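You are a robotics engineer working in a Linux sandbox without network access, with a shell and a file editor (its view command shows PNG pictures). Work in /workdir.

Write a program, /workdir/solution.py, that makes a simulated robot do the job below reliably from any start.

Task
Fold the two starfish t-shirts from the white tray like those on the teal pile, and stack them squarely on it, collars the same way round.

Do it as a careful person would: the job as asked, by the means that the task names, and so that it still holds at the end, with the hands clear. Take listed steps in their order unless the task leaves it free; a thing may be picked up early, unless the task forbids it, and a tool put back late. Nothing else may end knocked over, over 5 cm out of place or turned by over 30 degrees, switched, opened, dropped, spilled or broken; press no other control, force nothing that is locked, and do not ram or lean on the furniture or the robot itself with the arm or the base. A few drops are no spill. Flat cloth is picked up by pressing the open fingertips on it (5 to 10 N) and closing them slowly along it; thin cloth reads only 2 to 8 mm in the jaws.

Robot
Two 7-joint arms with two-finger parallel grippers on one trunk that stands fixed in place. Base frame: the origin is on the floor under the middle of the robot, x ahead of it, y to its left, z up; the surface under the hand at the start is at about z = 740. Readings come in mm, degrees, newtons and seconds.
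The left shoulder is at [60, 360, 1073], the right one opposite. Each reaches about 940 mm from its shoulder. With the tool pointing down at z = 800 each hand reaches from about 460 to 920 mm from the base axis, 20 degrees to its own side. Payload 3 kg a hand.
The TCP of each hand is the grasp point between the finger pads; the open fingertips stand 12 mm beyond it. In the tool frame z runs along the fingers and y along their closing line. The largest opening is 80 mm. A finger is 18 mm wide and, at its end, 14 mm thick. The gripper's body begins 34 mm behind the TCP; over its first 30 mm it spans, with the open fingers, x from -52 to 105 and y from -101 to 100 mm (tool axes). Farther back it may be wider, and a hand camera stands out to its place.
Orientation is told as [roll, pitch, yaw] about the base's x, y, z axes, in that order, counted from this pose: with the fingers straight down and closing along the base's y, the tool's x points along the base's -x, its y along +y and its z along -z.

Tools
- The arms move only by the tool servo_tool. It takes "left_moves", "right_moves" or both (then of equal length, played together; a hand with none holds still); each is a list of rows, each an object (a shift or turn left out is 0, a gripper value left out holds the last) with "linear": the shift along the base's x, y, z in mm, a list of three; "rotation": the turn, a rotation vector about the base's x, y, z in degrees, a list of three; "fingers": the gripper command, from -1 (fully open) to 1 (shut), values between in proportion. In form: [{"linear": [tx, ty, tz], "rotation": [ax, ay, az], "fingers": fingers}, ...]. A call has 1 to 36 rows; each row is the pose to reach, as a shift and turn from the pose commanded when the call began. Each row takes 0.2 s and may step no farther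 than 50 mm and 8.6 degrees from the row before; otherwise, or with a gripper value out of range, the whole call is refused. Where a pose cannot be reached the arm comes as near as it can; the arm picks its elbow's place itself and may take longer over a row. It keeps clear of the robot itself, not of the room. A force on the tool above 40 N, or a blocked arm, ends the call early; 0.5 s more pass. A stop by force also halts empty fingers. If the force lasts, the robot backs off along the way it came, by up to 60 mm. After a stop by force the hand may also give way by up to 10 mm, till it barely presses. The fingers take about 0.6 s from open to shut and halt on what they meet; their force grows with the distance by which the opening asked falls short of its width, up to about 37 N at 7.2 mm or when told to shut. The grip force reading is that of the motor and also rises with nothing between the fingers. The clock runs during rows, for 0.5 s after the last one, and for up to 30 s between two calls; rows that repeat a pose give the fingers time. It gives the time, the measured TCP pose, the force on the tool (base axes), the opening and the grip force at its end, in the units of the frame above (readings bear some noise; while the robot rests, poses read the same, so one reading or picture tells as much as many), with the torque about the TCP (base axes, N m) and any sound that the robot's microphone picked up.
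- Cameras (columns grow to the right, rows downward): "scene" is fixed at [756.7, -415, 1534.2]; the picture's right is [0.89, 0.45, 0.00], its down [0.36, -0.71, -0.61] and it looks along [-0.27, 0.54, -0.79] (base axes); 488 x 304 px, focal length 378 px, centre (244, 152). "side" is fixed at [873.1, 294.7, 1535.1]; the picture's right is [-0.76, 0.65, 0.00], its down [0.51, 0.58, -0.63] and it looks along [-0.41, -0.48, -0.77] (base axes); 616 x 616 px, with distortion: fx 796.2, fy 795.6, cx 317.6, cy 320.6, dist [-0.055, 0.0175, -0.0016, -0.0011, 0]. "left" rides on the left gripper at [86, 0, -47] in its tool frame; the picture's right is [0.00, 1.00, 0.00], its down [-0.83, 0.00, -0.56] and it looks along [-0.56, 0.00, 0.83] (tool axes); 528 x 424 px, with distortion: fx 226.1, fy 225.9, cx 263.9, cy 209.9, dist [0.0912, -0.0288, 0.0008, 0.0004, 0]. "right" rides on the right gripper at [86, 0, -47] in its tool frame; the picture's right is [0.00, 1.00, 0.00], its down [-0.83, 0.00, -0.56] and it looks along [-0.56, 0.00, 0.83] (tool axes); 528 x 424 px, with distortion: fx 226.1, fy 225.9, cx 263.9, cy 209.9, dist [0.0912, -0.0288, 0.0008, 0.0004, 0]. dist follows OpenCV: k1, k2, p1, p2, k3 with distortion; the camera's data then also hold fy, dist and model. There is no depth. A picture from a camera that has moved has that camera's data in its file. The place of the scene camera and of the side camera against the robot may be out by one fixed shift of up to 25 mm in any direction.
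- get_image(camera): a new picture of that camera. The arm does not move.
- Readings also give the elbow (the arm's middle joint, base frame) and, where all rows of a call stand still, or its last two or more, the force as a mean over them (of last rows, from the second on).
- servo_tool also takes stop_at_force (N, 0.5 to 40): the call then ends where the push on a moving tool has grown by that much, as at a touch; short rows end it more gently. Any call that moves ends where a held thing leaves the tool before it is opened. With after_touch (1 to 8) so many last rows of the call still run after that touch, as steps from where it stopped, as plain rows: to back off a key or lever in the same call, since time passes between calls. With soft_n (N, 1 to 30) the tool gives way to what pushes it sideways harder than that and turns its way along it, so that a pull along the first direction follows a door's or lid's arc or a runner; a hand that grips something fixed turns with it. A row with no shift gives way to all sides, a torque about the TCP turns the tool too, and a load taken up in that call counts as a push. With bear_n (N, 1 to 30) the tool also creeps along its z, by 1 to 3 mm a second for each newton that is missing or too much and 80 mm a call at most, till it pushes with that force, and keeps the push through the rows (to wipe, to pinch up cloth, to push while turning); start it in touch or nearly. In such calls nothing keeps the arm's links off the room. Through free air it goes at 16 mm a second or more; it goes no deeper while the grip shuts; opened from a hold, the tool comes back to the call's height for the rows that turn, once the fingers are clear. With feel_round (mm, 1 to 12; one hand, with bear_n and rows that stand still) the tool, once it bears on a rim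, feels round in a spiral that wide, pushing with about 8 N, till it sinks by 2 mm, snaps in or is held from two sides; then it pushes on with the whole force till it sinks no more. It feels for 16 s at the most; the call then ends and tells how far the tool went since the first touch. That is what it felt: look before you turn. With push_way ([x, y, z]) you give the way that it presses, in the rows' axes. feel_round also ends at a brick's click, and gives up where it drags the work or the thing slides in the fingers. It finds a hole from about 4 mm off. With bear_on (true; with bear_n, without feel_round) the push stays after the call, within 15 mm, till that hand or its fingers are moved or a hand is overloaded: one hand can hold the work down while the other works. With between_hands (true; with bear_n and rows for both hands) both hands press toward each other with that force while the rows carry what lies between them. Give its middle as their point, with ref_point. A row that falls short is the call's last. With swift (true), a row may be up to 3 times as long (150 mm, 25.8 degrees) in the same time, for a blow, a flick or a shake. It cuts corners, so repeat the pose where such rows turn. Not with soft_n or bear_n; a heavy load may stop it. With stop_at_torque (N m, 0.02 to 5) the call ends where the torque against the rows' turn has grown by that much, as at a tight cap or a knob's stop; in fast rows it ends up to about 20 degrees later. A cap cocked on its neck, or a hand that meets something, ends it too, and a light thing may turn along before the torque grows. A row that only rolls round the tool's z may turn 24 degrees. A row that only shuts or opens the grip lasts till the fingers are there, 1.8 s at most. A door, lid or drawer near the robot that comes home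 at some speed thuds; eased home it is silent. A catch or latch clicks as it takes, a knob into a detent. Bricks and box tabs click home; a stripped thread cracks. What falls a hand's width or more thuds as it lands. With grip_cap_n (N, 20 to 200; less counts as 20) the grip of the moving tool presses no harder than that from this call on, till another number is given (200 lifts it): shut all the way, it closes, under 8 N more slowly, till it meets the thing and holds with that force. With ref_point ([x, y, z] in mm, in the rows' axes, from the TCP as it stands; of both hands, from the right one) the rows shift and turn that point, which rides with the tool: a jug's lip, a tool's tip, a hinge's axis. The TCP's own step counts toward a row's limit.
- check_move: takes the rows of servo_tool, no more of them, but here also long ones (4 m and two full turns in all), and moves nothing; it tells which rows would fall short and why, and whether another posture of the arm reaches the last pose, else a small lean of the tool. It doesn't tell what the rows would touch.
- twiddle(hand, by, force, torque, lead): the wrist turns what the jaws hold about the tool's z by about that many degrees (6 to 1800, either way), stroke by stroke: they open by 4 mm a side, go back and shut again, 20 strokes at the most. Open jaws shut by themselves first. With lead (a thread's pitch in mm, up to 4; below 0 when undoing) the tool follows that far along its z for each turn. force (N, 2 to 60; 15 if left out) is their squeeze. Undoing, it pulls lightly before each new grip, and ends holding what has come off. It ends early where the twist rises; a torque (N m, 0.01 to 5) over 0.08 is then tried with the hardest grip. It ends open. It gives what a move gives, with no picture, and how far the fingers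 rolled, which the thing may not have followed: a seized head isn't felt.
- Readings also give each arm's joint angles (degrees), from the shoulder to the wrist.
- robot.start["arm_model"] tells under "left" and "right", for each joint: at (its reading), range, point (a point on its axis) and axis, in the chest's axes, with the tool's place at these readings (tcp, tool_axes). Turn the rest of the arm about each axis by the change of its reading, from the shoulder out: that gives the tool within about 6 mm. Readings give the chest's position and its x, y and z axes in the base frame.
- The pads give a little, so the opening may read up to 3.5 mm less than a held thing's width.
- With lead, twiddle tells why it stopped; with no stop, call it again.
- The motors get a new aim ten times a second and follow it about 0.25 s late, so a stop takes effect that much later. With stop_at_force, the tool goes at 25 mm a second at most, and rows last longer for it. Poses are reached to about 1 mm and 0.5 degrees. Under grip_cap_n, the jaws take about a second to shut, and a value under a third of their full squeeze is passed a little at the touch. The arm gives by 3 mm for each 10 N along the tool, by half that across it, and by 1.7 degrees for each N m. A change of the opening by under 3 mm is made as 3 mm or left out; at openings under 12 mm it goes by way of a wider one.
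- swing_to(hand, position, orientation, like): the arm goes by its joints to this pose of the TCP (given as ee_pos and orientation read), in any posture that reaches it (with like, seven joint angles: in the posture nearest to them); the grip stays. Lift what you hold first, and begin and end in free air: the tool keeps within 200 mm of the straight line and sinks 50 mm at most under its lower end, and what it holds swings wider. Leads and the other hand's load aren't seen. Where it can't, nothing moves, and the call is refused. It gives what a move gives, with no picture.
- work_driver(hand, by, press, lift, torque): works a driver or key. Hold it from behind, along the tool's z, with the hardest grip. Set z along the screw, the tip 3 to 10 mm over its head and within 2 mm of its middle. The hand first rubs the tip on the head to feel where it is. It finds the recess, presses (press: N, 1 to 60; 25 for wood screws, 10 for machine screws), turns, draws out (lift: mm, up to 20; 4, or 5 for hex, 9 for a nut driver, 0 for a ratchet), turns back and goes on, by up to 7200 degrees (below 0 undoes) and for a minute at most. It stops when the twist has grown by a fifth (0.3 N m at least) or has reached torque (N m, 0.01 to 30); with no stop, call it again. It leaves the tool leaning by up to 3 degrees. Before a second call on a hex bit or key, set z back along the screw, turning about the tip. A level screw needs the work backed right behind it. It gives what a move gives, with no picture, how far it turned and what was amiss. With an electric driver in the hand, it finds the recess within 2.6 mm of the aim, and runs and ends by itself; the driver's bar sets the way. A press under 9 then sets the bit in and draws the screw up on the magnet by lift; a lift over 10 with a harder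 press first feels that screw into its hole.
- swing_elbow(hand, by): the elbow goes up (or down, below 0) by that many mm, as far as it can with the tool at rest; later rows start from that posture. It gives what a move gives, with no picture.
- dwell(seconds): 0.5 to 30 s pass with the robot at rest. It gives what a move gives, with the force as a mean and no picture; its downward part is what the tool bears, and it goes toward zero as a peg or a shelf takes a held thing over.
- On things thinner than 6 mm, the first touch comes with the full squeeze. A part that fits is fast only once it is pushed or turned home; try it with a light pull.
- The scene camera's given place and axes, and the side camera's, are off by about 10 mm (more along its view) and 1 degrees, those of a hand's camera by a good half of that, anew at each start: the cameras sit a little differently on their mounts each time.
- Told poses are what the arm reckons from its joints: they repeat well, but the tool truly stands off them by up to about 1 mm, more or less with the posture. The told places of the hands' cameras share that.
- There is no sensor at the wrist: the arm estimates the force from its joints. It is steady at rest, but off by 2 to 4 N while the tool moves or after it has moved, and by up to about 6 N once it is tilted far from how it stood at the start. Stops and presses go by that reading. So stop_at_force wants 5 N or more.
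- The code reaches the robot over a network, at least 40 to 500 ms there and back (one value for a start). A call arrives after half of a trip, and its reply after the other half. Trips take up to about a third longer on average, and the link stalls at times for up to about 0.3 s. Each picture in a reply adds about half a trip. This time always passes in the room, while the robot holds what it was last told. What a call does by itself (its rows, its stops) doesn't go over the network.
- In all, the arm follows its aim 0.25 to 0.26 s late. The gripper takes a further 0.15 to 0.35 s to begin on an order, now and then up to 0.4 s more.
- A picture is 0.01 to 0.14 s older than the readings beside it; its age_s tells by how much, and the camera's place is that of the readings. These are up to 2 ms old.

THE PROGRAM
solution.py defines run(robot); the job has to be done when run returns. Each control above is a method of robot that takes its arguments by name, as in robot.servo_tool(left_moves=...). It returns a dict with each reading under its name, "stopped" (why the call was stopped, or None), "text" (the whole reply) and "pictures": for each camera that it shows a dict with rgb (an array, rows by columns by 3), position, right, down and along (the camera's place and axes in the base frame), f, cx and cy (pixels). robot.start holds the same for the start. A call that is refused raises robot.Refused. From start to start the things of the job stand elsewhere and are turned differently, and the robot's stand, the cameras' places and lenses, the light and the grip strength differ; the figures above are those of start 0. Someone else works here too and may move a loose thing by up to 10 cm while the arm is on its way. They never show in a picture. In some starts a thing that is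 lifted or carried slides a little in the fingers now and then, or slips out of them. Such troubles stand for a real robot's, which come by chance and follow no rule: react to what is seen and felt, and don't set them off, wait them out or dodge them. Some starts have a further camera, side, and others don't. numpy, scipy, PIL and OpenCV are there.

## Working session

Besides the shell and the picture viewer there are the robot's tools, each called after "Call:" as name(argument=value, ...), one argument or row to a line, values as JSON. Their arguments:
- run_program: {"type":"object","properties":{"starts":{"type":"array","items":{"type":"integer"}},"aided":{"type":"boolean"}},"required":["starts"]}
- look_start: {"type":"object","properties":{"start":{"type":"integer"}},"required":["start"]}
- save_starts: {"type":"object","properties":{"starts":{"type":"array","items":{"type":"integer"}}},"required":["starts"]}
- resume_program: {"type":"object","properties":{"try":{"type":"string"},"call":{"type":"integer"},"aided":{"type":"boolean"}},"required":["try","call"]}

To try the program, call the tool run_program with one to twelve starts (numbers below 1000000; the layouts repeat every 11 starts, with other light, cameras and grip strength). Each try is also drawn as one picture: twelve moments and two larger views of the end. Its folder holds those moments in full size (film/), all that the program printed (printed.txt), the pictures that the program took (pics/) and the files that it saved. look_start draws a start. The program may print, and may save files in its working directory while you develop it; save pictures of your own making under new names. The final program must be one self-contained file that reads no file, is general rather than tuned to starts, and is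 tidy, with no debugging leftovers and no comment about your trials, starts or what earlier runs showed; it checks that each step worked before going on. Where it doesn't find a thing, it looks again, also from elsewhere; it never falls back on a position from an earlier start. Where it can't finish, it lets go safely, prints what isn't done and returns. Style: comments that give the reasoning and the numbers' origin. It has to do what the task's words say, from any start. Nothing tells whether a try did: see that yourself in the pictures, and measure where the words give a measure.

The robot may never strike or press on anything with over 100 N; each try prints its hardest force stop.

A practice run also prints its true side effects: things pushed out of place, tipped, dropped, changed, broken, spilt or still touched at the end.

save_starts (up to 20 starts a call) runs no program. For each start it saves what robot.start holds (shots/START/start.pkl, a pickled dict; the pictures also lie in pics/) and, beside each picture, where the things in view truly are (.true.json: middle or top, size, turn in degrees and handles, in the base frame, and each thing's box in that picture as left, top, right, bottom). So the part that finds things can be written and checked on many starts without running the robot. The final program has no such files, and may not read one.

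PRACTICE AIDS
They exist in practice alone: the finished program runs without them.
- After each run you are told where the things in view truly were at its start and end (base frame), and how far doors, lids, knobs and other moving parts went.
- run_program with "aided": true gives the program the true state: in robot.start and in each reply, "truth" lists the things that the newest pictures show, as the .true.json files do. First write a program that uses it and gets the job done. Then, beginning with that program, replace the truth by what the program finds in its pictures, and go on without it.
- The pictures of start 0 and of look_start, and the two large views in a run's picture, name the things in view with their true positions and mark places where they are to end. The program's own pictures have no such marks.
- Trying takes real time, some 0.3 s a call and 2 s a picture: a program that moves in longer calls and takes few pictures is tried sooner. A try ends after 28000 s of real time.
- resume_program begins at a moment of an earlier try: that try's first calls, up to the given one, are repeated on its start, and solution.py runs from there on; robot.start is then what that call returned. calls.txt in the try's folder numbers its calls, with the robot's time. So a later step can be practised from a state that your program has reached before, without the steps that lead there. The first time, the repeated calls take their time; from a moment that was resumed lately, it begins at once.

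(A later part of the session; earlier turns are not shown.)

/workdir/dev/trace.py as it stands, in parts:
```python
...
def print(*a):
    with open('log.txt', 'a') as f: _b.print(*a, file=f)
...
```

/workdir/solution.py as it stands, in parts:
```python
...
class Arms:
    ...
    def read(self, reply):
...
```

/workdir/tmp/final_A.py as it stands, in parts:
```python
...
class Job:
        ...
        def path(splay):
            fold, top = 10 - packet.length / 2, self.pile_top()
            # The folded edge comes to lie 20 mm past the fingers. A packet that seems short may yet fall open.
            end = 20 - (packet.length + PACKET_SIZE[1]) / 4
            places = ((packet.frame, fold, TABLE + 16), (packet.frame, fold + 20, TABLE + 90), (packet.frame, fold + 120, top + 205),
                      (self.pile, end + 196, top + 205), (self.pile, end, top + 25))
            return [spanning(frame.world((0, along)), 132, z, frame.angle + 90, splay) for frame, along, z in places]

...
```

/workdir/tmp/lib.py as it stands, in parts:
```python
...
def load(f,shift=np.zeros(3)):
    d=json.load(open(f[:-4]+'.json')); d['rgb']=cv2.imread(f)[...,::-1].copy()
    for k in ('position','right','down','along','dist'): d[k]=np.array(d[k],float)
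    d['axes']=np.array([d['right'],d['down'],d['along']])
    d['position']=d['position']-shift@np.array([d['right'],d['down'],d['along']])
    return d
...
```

```bash
cd /workdir; cat > tmp/where.py <<'E'
import sys, json, glob, os
for s in sys.argv[1:]:
    d=f'runs/037_start{s}'
    calls=[l.split() for l in open(d+'/calls.txt') if l.strip()]
    gi=[c for c in calls if c[-1]=='get_image']
    pics=sorted(glob.glob(d+'/pics/*right*.json'))
    print(s,len(calls),len(gi),len(pics))
    off=len(pics)-len(gi)
    prev=0
    for c,p in zip(gi,pics[off:]):
        j=json.load(open(p))
        print(' ',c[0],c[1],'calls since',int(c[0])-prev,os.path.basename(p),[round(v) for v in j['position']],[round(v,2) for v in j['along']])
        prev=int(c[0])
E
python3 tmp/where.py 101 111
```

```text
101 295 53 54
  2 2.0 calls since 2 002_right.json [510, -122, 1220] [0.22, -0.0, -0.98]
  4 4.0 calls since 2 004_right.json [460, -230, 1220] [0.21, 0.0, -0.98]
  6 7.7 calls since 2 007_right.json [474, -301, 1220] [-0.18, 0.1, -0.98]
  8 10.7 calls since 2 009_right.json [475, -301, 1220] [0.22, -0.01, -0.98]
  10 15.2 calls since 2 012_right.json [510, -233, 1220] [0.21, 0.01, -0.98]
  12 17.6 calls since 2 014_right.json [462, -224, 1220] [0.21, -0.0, -0.98]
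  20 34.8 calls since 8 025_right.json [686, -489, 1197] [0.51, -0.05, -0.86]
  22 37.8 calls since 2 027_right.json [695, -311, 1195] [0.53, 0.02, -0.85]
  24 40.8 calls since 2 030_right.json [682, -218, 1196] [0.51, 0.06, -0.86]
  32 59.7 calls since 8 040_right.json [510, -224, 1221] [0.21, -0.0, -0.98]
  38 79.5 calls since 6 049_right.json [509, -362, 1140] [0.11, 0.18, -0.98]
  48 107.4 calls since 10 064_right.json [510, -224, 1220] [0.21, 0.0, -0.98]
  59 134.6 calls since 11 078_right.json [510, -223, 1221] [0.21, 0.0, -0.98]
  68 154.7 calls since 9 090_right.json [510, -225, 1219] [0.22, -0.0, -0.98]
  77 171.7 calls since 9 100_right.json [510, -224, 1220] [0.21, 0.0, -0.98]
  86 194.2 calls since 9 111_right.json [434, -224, 1067] [0.21, 0.0, -0.98]
  99 230.7 calls since 13 127_right.json [521, -151, 1066] [0.21, -0.01, -0.98]
  101 234.6 calls since 2 129_right.json [421, -914, 1085] [0.21, 0.0, -0.98]
  103 238.1 calls since 2 131_right.json [424, -1174, 1004] [0.01, 0.42, -0.91]
  109 252.7 calls since 6 138_right.json [516, -156, 1066] [0.21, -0.0, -0.98]
  111 255.9 calls since 2 141_right.json [383, -938, 1086] [0.21, 0.01, -0.98]
  113 258.2 calls since 2 143_right.json [442, -636, 1085] [0.21, -0.01, -0.98]
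  115 261.4 calls since 2 145_right.json [415, -776, 977] [0.05, 0.56, -0.83]
  120 272.0 calls since 5 151_right.json [450, -373, 1085] [0.22, -0.0, -0.98]
  122 274.8 calls since 2 153_right.json [518, -158, 1067] [0.21, -0.0, -0.98]
  134 304.2 calls since 12 167_right.json [449, -378, 1107] [0.21, -0.01, -0.98]
  136 306.8 calls since 2 169_right.json [449, -376, 1108] [0.21, -0.0, -0.98]
  138 309.4 calls since 2 171_right.json [446, -322, 1004] [-0.02, 0.26, -0.96]
  143 320.1 calls since 5 176_right.json [450, -672, 1107] [0.22, -0.0, -0.98]
  145 323.2 calls since 2 179_right.json [697, -311, 1196] [0.53, 0.02, -0.85]
  147 325.2 calls since 2 181_right.json [694, -432, 1194] [0.53, -0.03, -0.84]
  149 327.8 calls since 2 183_right.json [695, -426, 1194] [0.53, -0.03, -0.85]
  157 346.5 calls since 8 192_right.json [510, -224, 1220] [0.21, -0.0, -0.98]
  163 366.0 calls since 6 199_right.json [509, -363, 1139] [0.11, 0.18, -0.98]
  173 395.9 calls since 10 210_right.json [511, -224, 1221] [0.21, -0.0, -0.98]
  184 423.8 calls since 11 222_right.json [511, -225, 1219] [0.22, 0.0, -0.98]
  195 451.5 calls since 11 234_right.json [509, -224, 1221] [0.21, 0.0, -0.98]
  206 480.3 calls since 11 247_right.json [510, -224, 1220] [0.21, -0.0, -0.98]
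  215 504.6 calls since 9 257_right.json [510, -224, 1221] [0.21, 0.0, -0.98]
  224 526.6 calls since 9 266_right.json [510, -224, 1220] [0.22, -0.0, -0.98]
  239 562.0 calls since 15 283_right.json [436, -223, 1067] [0.21, 0.0, -0.98]
  247 585.1 calls since 8 291_right.json [521, -151, 1067] [0.21, 0.0, -0.98]
  249 587.8 calls since 2 293_right.json [457, -671, 1107] [0.22, -0.0, -0.98]
  253 595.7 calls since 4 298_right.json [448, -888, 950] [0.03, 0.8, -0.6]
  258 606.4 calls since 5 303_right.json [450, -373, 1107] [0.22, -0.0, -0.98]
  260 608.8 calls since 2 305_right.json [520, -155, 1067] [0.21, 0.0, -0.98]
  270 629.2 calls since 10 316_right.json [442, -380, 1129] [0.21, 0.0, -0.98]
  274 636.4 calls since 4 320_right.json [442, -379, 1130] [0.21, -0.01, -0.98]
  276 639.1 calls since 2 322_right.json [440, -323, 1005] [-0.02, 0.26, -0.96]
  282 656.0 calls since 6 328_right.json [383, -938, 1129] [0.21, -0.0, -0.98]
  284 659.2 calls since 2 331_right.json [686, -491, 1196] [0.51, -0.04, -0.86]
  292 676.0 calls since 8 339_right.json [473, -304, 1220] [0.21, -0.0, -0.98]
  294 680.1 calls since 2 341_right.json [398, -930, 1130] [0.2, 0.0, -0.98]
111 410 65 66
  2 1.7 calls since 2 002_right.json [511, -120, 1220] [0.21, 0.0, -0.98]
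  4 3.9 calls since 2 004_right.json [461, -175, 1221] [0.21, -0.0, -0.98]
  6 7.8 calls since 2 007_right.json [487, -188, 1221] [-0.18, 0.1, -0.98]
  8 10.7 calls since 2 009_right.json [488, -189, 1221] [0.21, 0.0, -0.98]
  10 14.0 calls since 2 012_right.json [511, -176, 1220] [0.21, 0.0, -0.98]
  12 16.1 calls since 2 014_right.json [462, -170, 1219] [0.22, -0.0, -0.98]
  20 31.2 calls since 8 024_right.json [693, -449, 1196] [0.53, -0.03, -0.85]
  22 34.0 calls since 2 027_right.json [692, -265, 1195] [0.53, 0.03, -0.84]
  24 37.1 calls since 2 029_right.json [673, -171, 1198] [0.51, 0.08, -0.86]
  32 55.8 calls since 8 040_right.json [511, -171, 1221] [0.21, -0.0, -0.98]
  38 71.9 calls since 6 048_right.json [510, -309, 1140] [0.11, 0.18, -0.98]
  48 95.8 calls since 10 062_right.json [512, -169, 1221] [0.21, -0.0, -0.98]
  59 122.3 calls since 11 076_right.json [511, -169, 1221] [0.21, -0.0, -0.98]
  70 149.1 calls since 11 090_right.json [512, -170, 1221] [0.21, -0.0, -0.98]
  81 175.2 calls since 11 104_right.json [512, -170, 1220] [0.21, -0.0, -0.98]
  92 202.5 calls since 11 117_right.json [512, -172, 1219] [0.21, -0.0, -0.98]
  103 230.9 calls since 11 130_right.json [511, -169, 1220] [0.21, -0.0, -0.98]
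  114 257.6 calls since 11 143_right.json [512, -170, 1220] [0.21, -0.01, -0.98]
  123 276.6 calls since 9 153_right.json [512, -171, 1220] [0.21, 0.0, -0.98]
  132 295.5 calls since 9 163_right.json [511, -170, 1221] [0.22, -0.0, -0.98]
  141 315.4 calls since 9 173_right.json [436, -170, 1067] [0.21, -0.0, -0.98]
  151 341.9 calls since 10 184_right.json [521, -148, 1066] [0.21, -0.0, -0.98]
  153 345.4 calls since 2 186_right.json [449, -896, 1085] [0.21, 0.01, -0.98]
  155 348.1 calls since 2 189_right.json [471, -1128, 978] [-0.15, 0.54, -0.83]
  160 361.1 calls since 5 194_right.json [452, -372, 1086] [0.21, -0.0, -0.98]
  162 363.7 calls since 2 196_right.json [513, -151, 1066] [0.21, -0.0, -0.98]
  172 383.4 calls since 10 207_right.json [451, -376, 1107] [0.22, 0.0, -0.98]
  176 390.9 calls since 4 212_right.json [452, -375, 1108] [0.21, -0.0, -0.98]
  178 393.1 calls since 2 214_right.json [451, -319, 1005] [-0.01, 0.26, -0.97]
  183 402.3 calls since 5 219_right.json [452, -670, 1108] [0.21, 0.0, -0.98]
  185 404.8 calls since 2 221_right.json [692, -265, 1195] [0.53, 0.04, -0.85]
  187 406.4 calls since 2 223_right.json [698, -391, 1194] [0.54, -0.01, -0.84]
  189 408.7 calls since 2 225_right.json [699, -382, 1195] [0.53, -0.01, -0.85]
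  197 426.7 calls since 8 234_right.json [513, -169, 1220] [0.21, -0.01, -0.98]
  203 444.9 calls since 6 241_right.json [511, -311, 1140] [0.1, 0.18, -0.98]
  213 468.6 calls since 10 252_right.json [511, -170, 1221] [0.22, -0.0, -0.98]
  224 495.6 calls since 11 264_right.json [510, -169, 1221] [0.22, 0.0, -0.98]
  235 520.5 calls since 11 276_right.json [511, -171, 1219] [0.21, -0.0, -0.98]
  246 548.3 calls since 11 288_right.json [511, -169, 1221] [0.22, -0.0, -0.98]
  257 575.5 calls since 11 300_right.json [511, -169, 1221] [0.21, -0.0, -0.98]
  268 603.7 calls since 11 312_right.json [512, -170, 1220] [0.21, -0.0, -0.98]
  279 632.5 calls since 11 323_right.json [512, -171, 1221] [0.21, -0.01, -0.98]
  290 661.1 calls since 11 335_right.json [511, -169, 1221] [0.22, -0.0, -0.98]
  301 688.4 calls since 11 347_right.json [512, -169, 1221] [0.21, 0.0, -0.98]
  312 717.2 calls since 11 359_right.json [511, -170, 1220] [0.22, 0.0, -0.98]
  323 742.1 calls since 11 370_right.json [513, -171, 1219] [0.21, 0.0, -0.98]
  332 761.9 calls since 9 380_right.json [512, -169, 1221] [0.21, -0.01, -0.98]
  341 780.7 calls since 9 389_right.json [436, -169, 1066] [0.21, -0.0, -0.98]
  351 807.3 calls since 10 400_right.json [522, -149, 1067] [0.21, -0.0, -0.98]
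  353 810.4 calls since 2 402_right.json [460, -667, 1107] [0.21, -0.01, -0.98]
  355 813.5 calls since 2 404_right.json [440, -889, 950] [0.06, 0.8, -0.6]
  360 823.7 calls since 5 409_right.json [451, -372, 1107] [0.22, -0.0, -0.98]
  362 825.5 calls since 2 411_right.json [508, -151, 1066] [0.21, 0.0, -0.98]
  372 847.7 calls since 10 422_right.json [443, -376, 1130] [0.21, -0.0, -0.98]
  374 850.1 calls since 2 424_right.json [442, -376, 1129] [0.21, 0.0, -0.98]
  376 852.4 calls since 2 426_right.json [441, -318, 1005] [-0.01, 0.26, -0.96]
  382 865.9 calls since 6 432_right.json [442, -375, 1129] [0.21, -0.0, -0.98]
  386 872.6 calls since 4 436_right.json [481, -150, 1220] [0.21, 0.0, -0.98]
  388 875.5 calls since 2 438_right.json [484, -497, 1221] [0.21, -0.0, -0.98]
  390 878.4 calls since 2 440_right.json [422, -848, 1131] [0.22, 0.0, -0.98]
  392 880.8 calls since 2 442_right.json [411, -809, 1004] [-0.02, 0.26, -0.96]
  397 891.7 calls since 5 448_right.json [409, -921, 1129] [0.21, 0.0, -0.98]
  399 895.0 calls since 2 450_right.json [693, -449, 1195] [0.53, -0.04, -0.85]
  407 909.9 calls since 8 458_right.json [485, -188, 1221] [0.21, -0.0, -0.98]
  409 913.9 calls since 2 460_right.json [405, -924, 1130] [0.21, -0.0, -0.98]
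```

View /workdir/runs/037_start111/film.png

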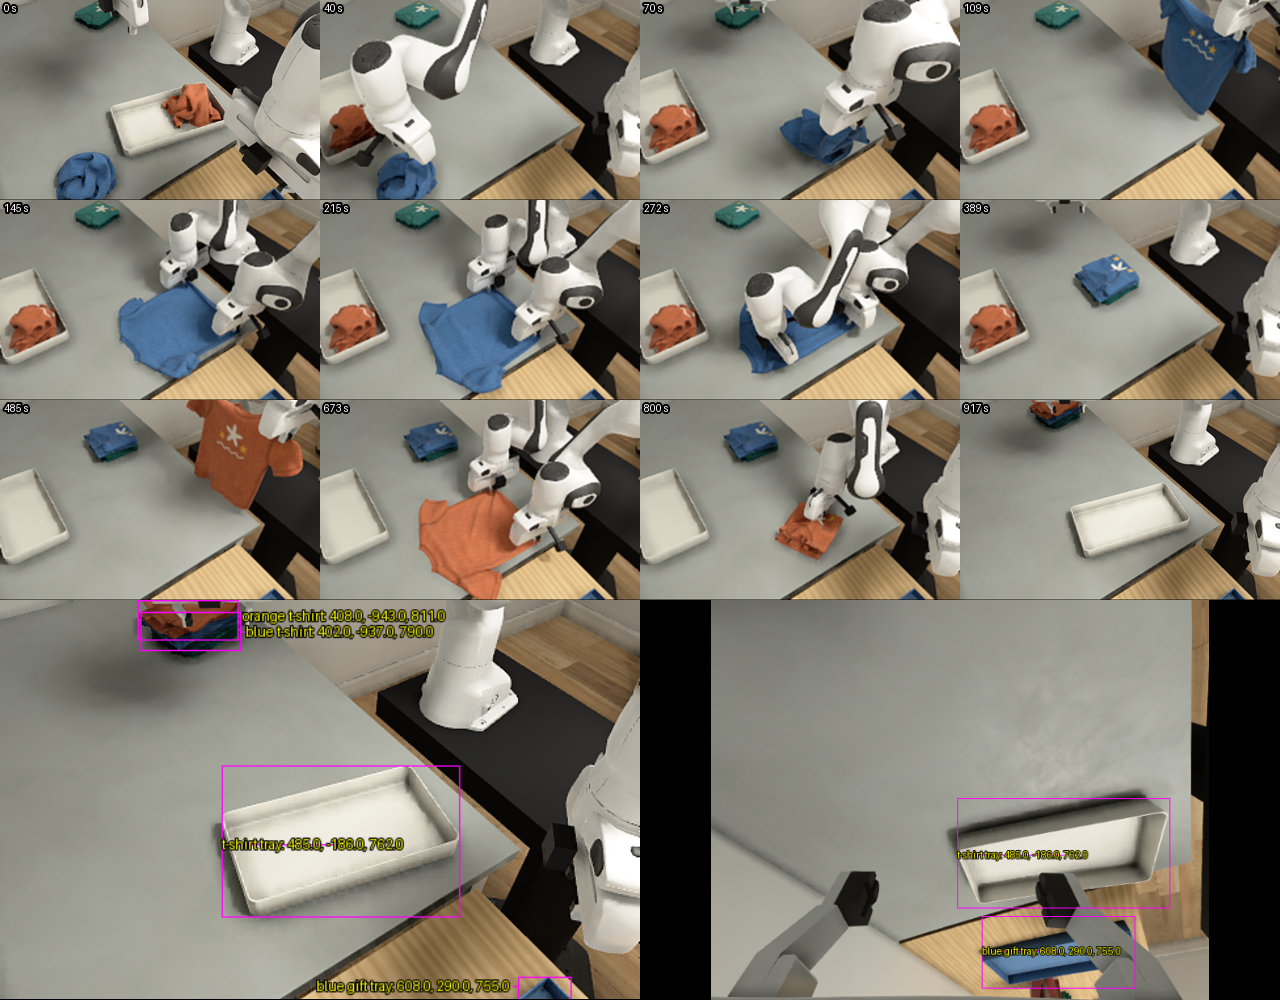

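View /workdir/runs/037_start101/film.png

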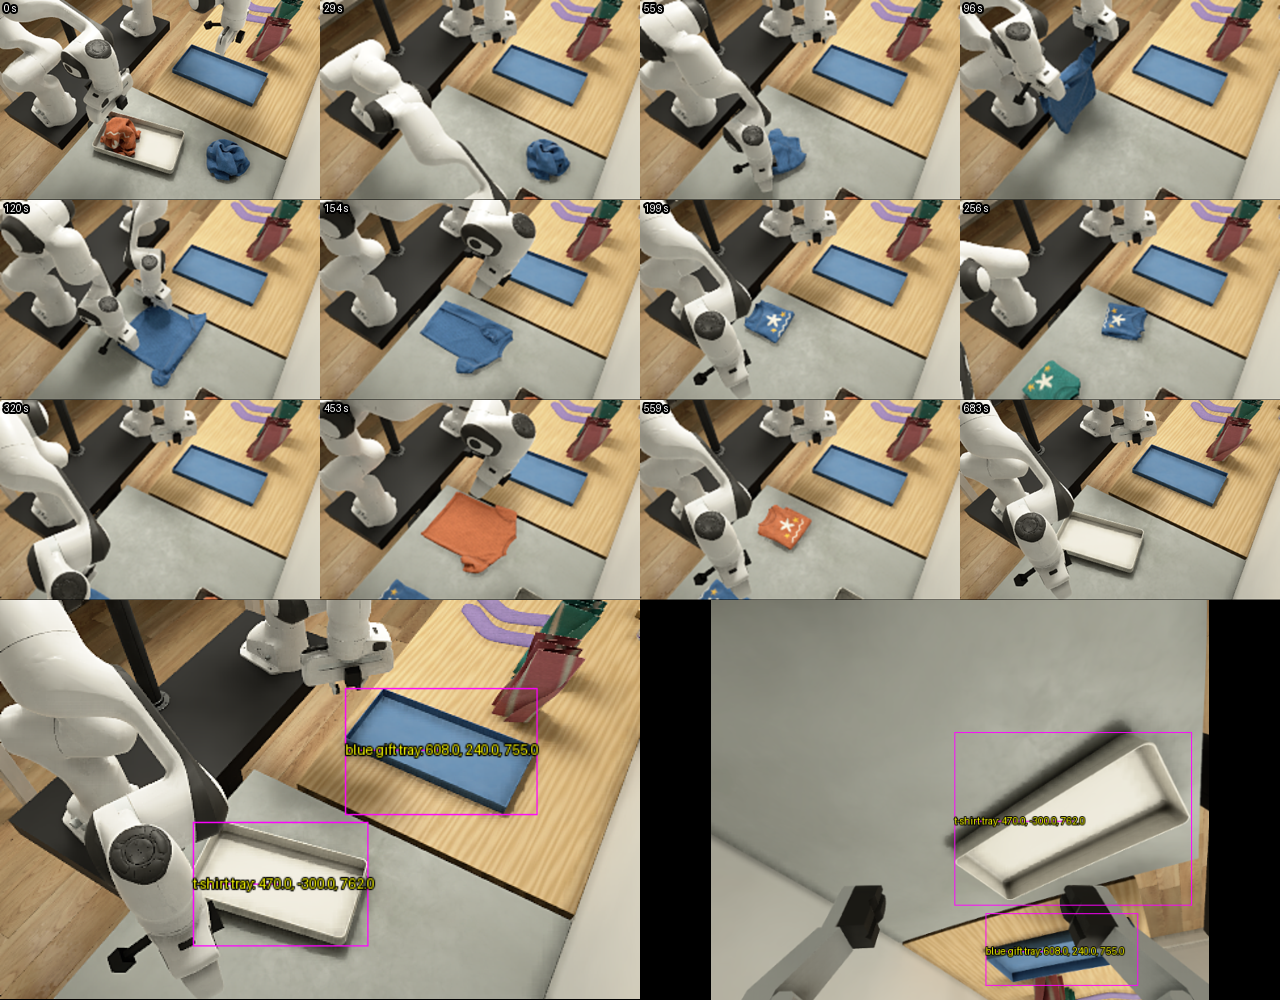

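```bash
cd /workdir; for s in 100 101 102 103 104 105 106 107 108 109 110 111; do echo "== $s"; cut -c1-150 runs/037_start$s/printed.txt; done; grep -n -E "open\(|pickle|truth|imwrite|\.save" solution.py; python3 -c "import ast;ast.parse(open('solution.py').read());print('parses')"
```

```text
== 100
Setback: stopped in row 7 (left hand): the held thing left the tool; the commanded pose is now the measured one
Setback: the blue shirt doesn't lie neatly on the pile
== 101
Setback: stopped in row 28 (right hand): the force on the tool passed its limit at 40 N (the readings are from after the stop); the commanded pose is 
While letting go: stopped in row 1 (right hand): the force on the tool passed its limit at 40 N (the readings are from after the stop); the commanded 
== 102
== 103
== 104
Setback: stopped in row 12 (left hand): the held thing left the tool; the commanded pose is now the measured one
Setback: stopped in row 10 (left hand): the held thing left the tool; the commanded pose is now the measured one
== 105
== 106
Setback: stopped in row 1 (left hand): the held thing left the tool; the commanded pose is now the measured one
== 107
== 108
Setback: the orange shirt doesn't lie neatly on the pile
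== 109
== 110
== 111
Setback: stopped in row 25 (right hand): the force on the tool passed its limit at 40 N (the readings are from after the stop); the commanded pose is 
parses
```

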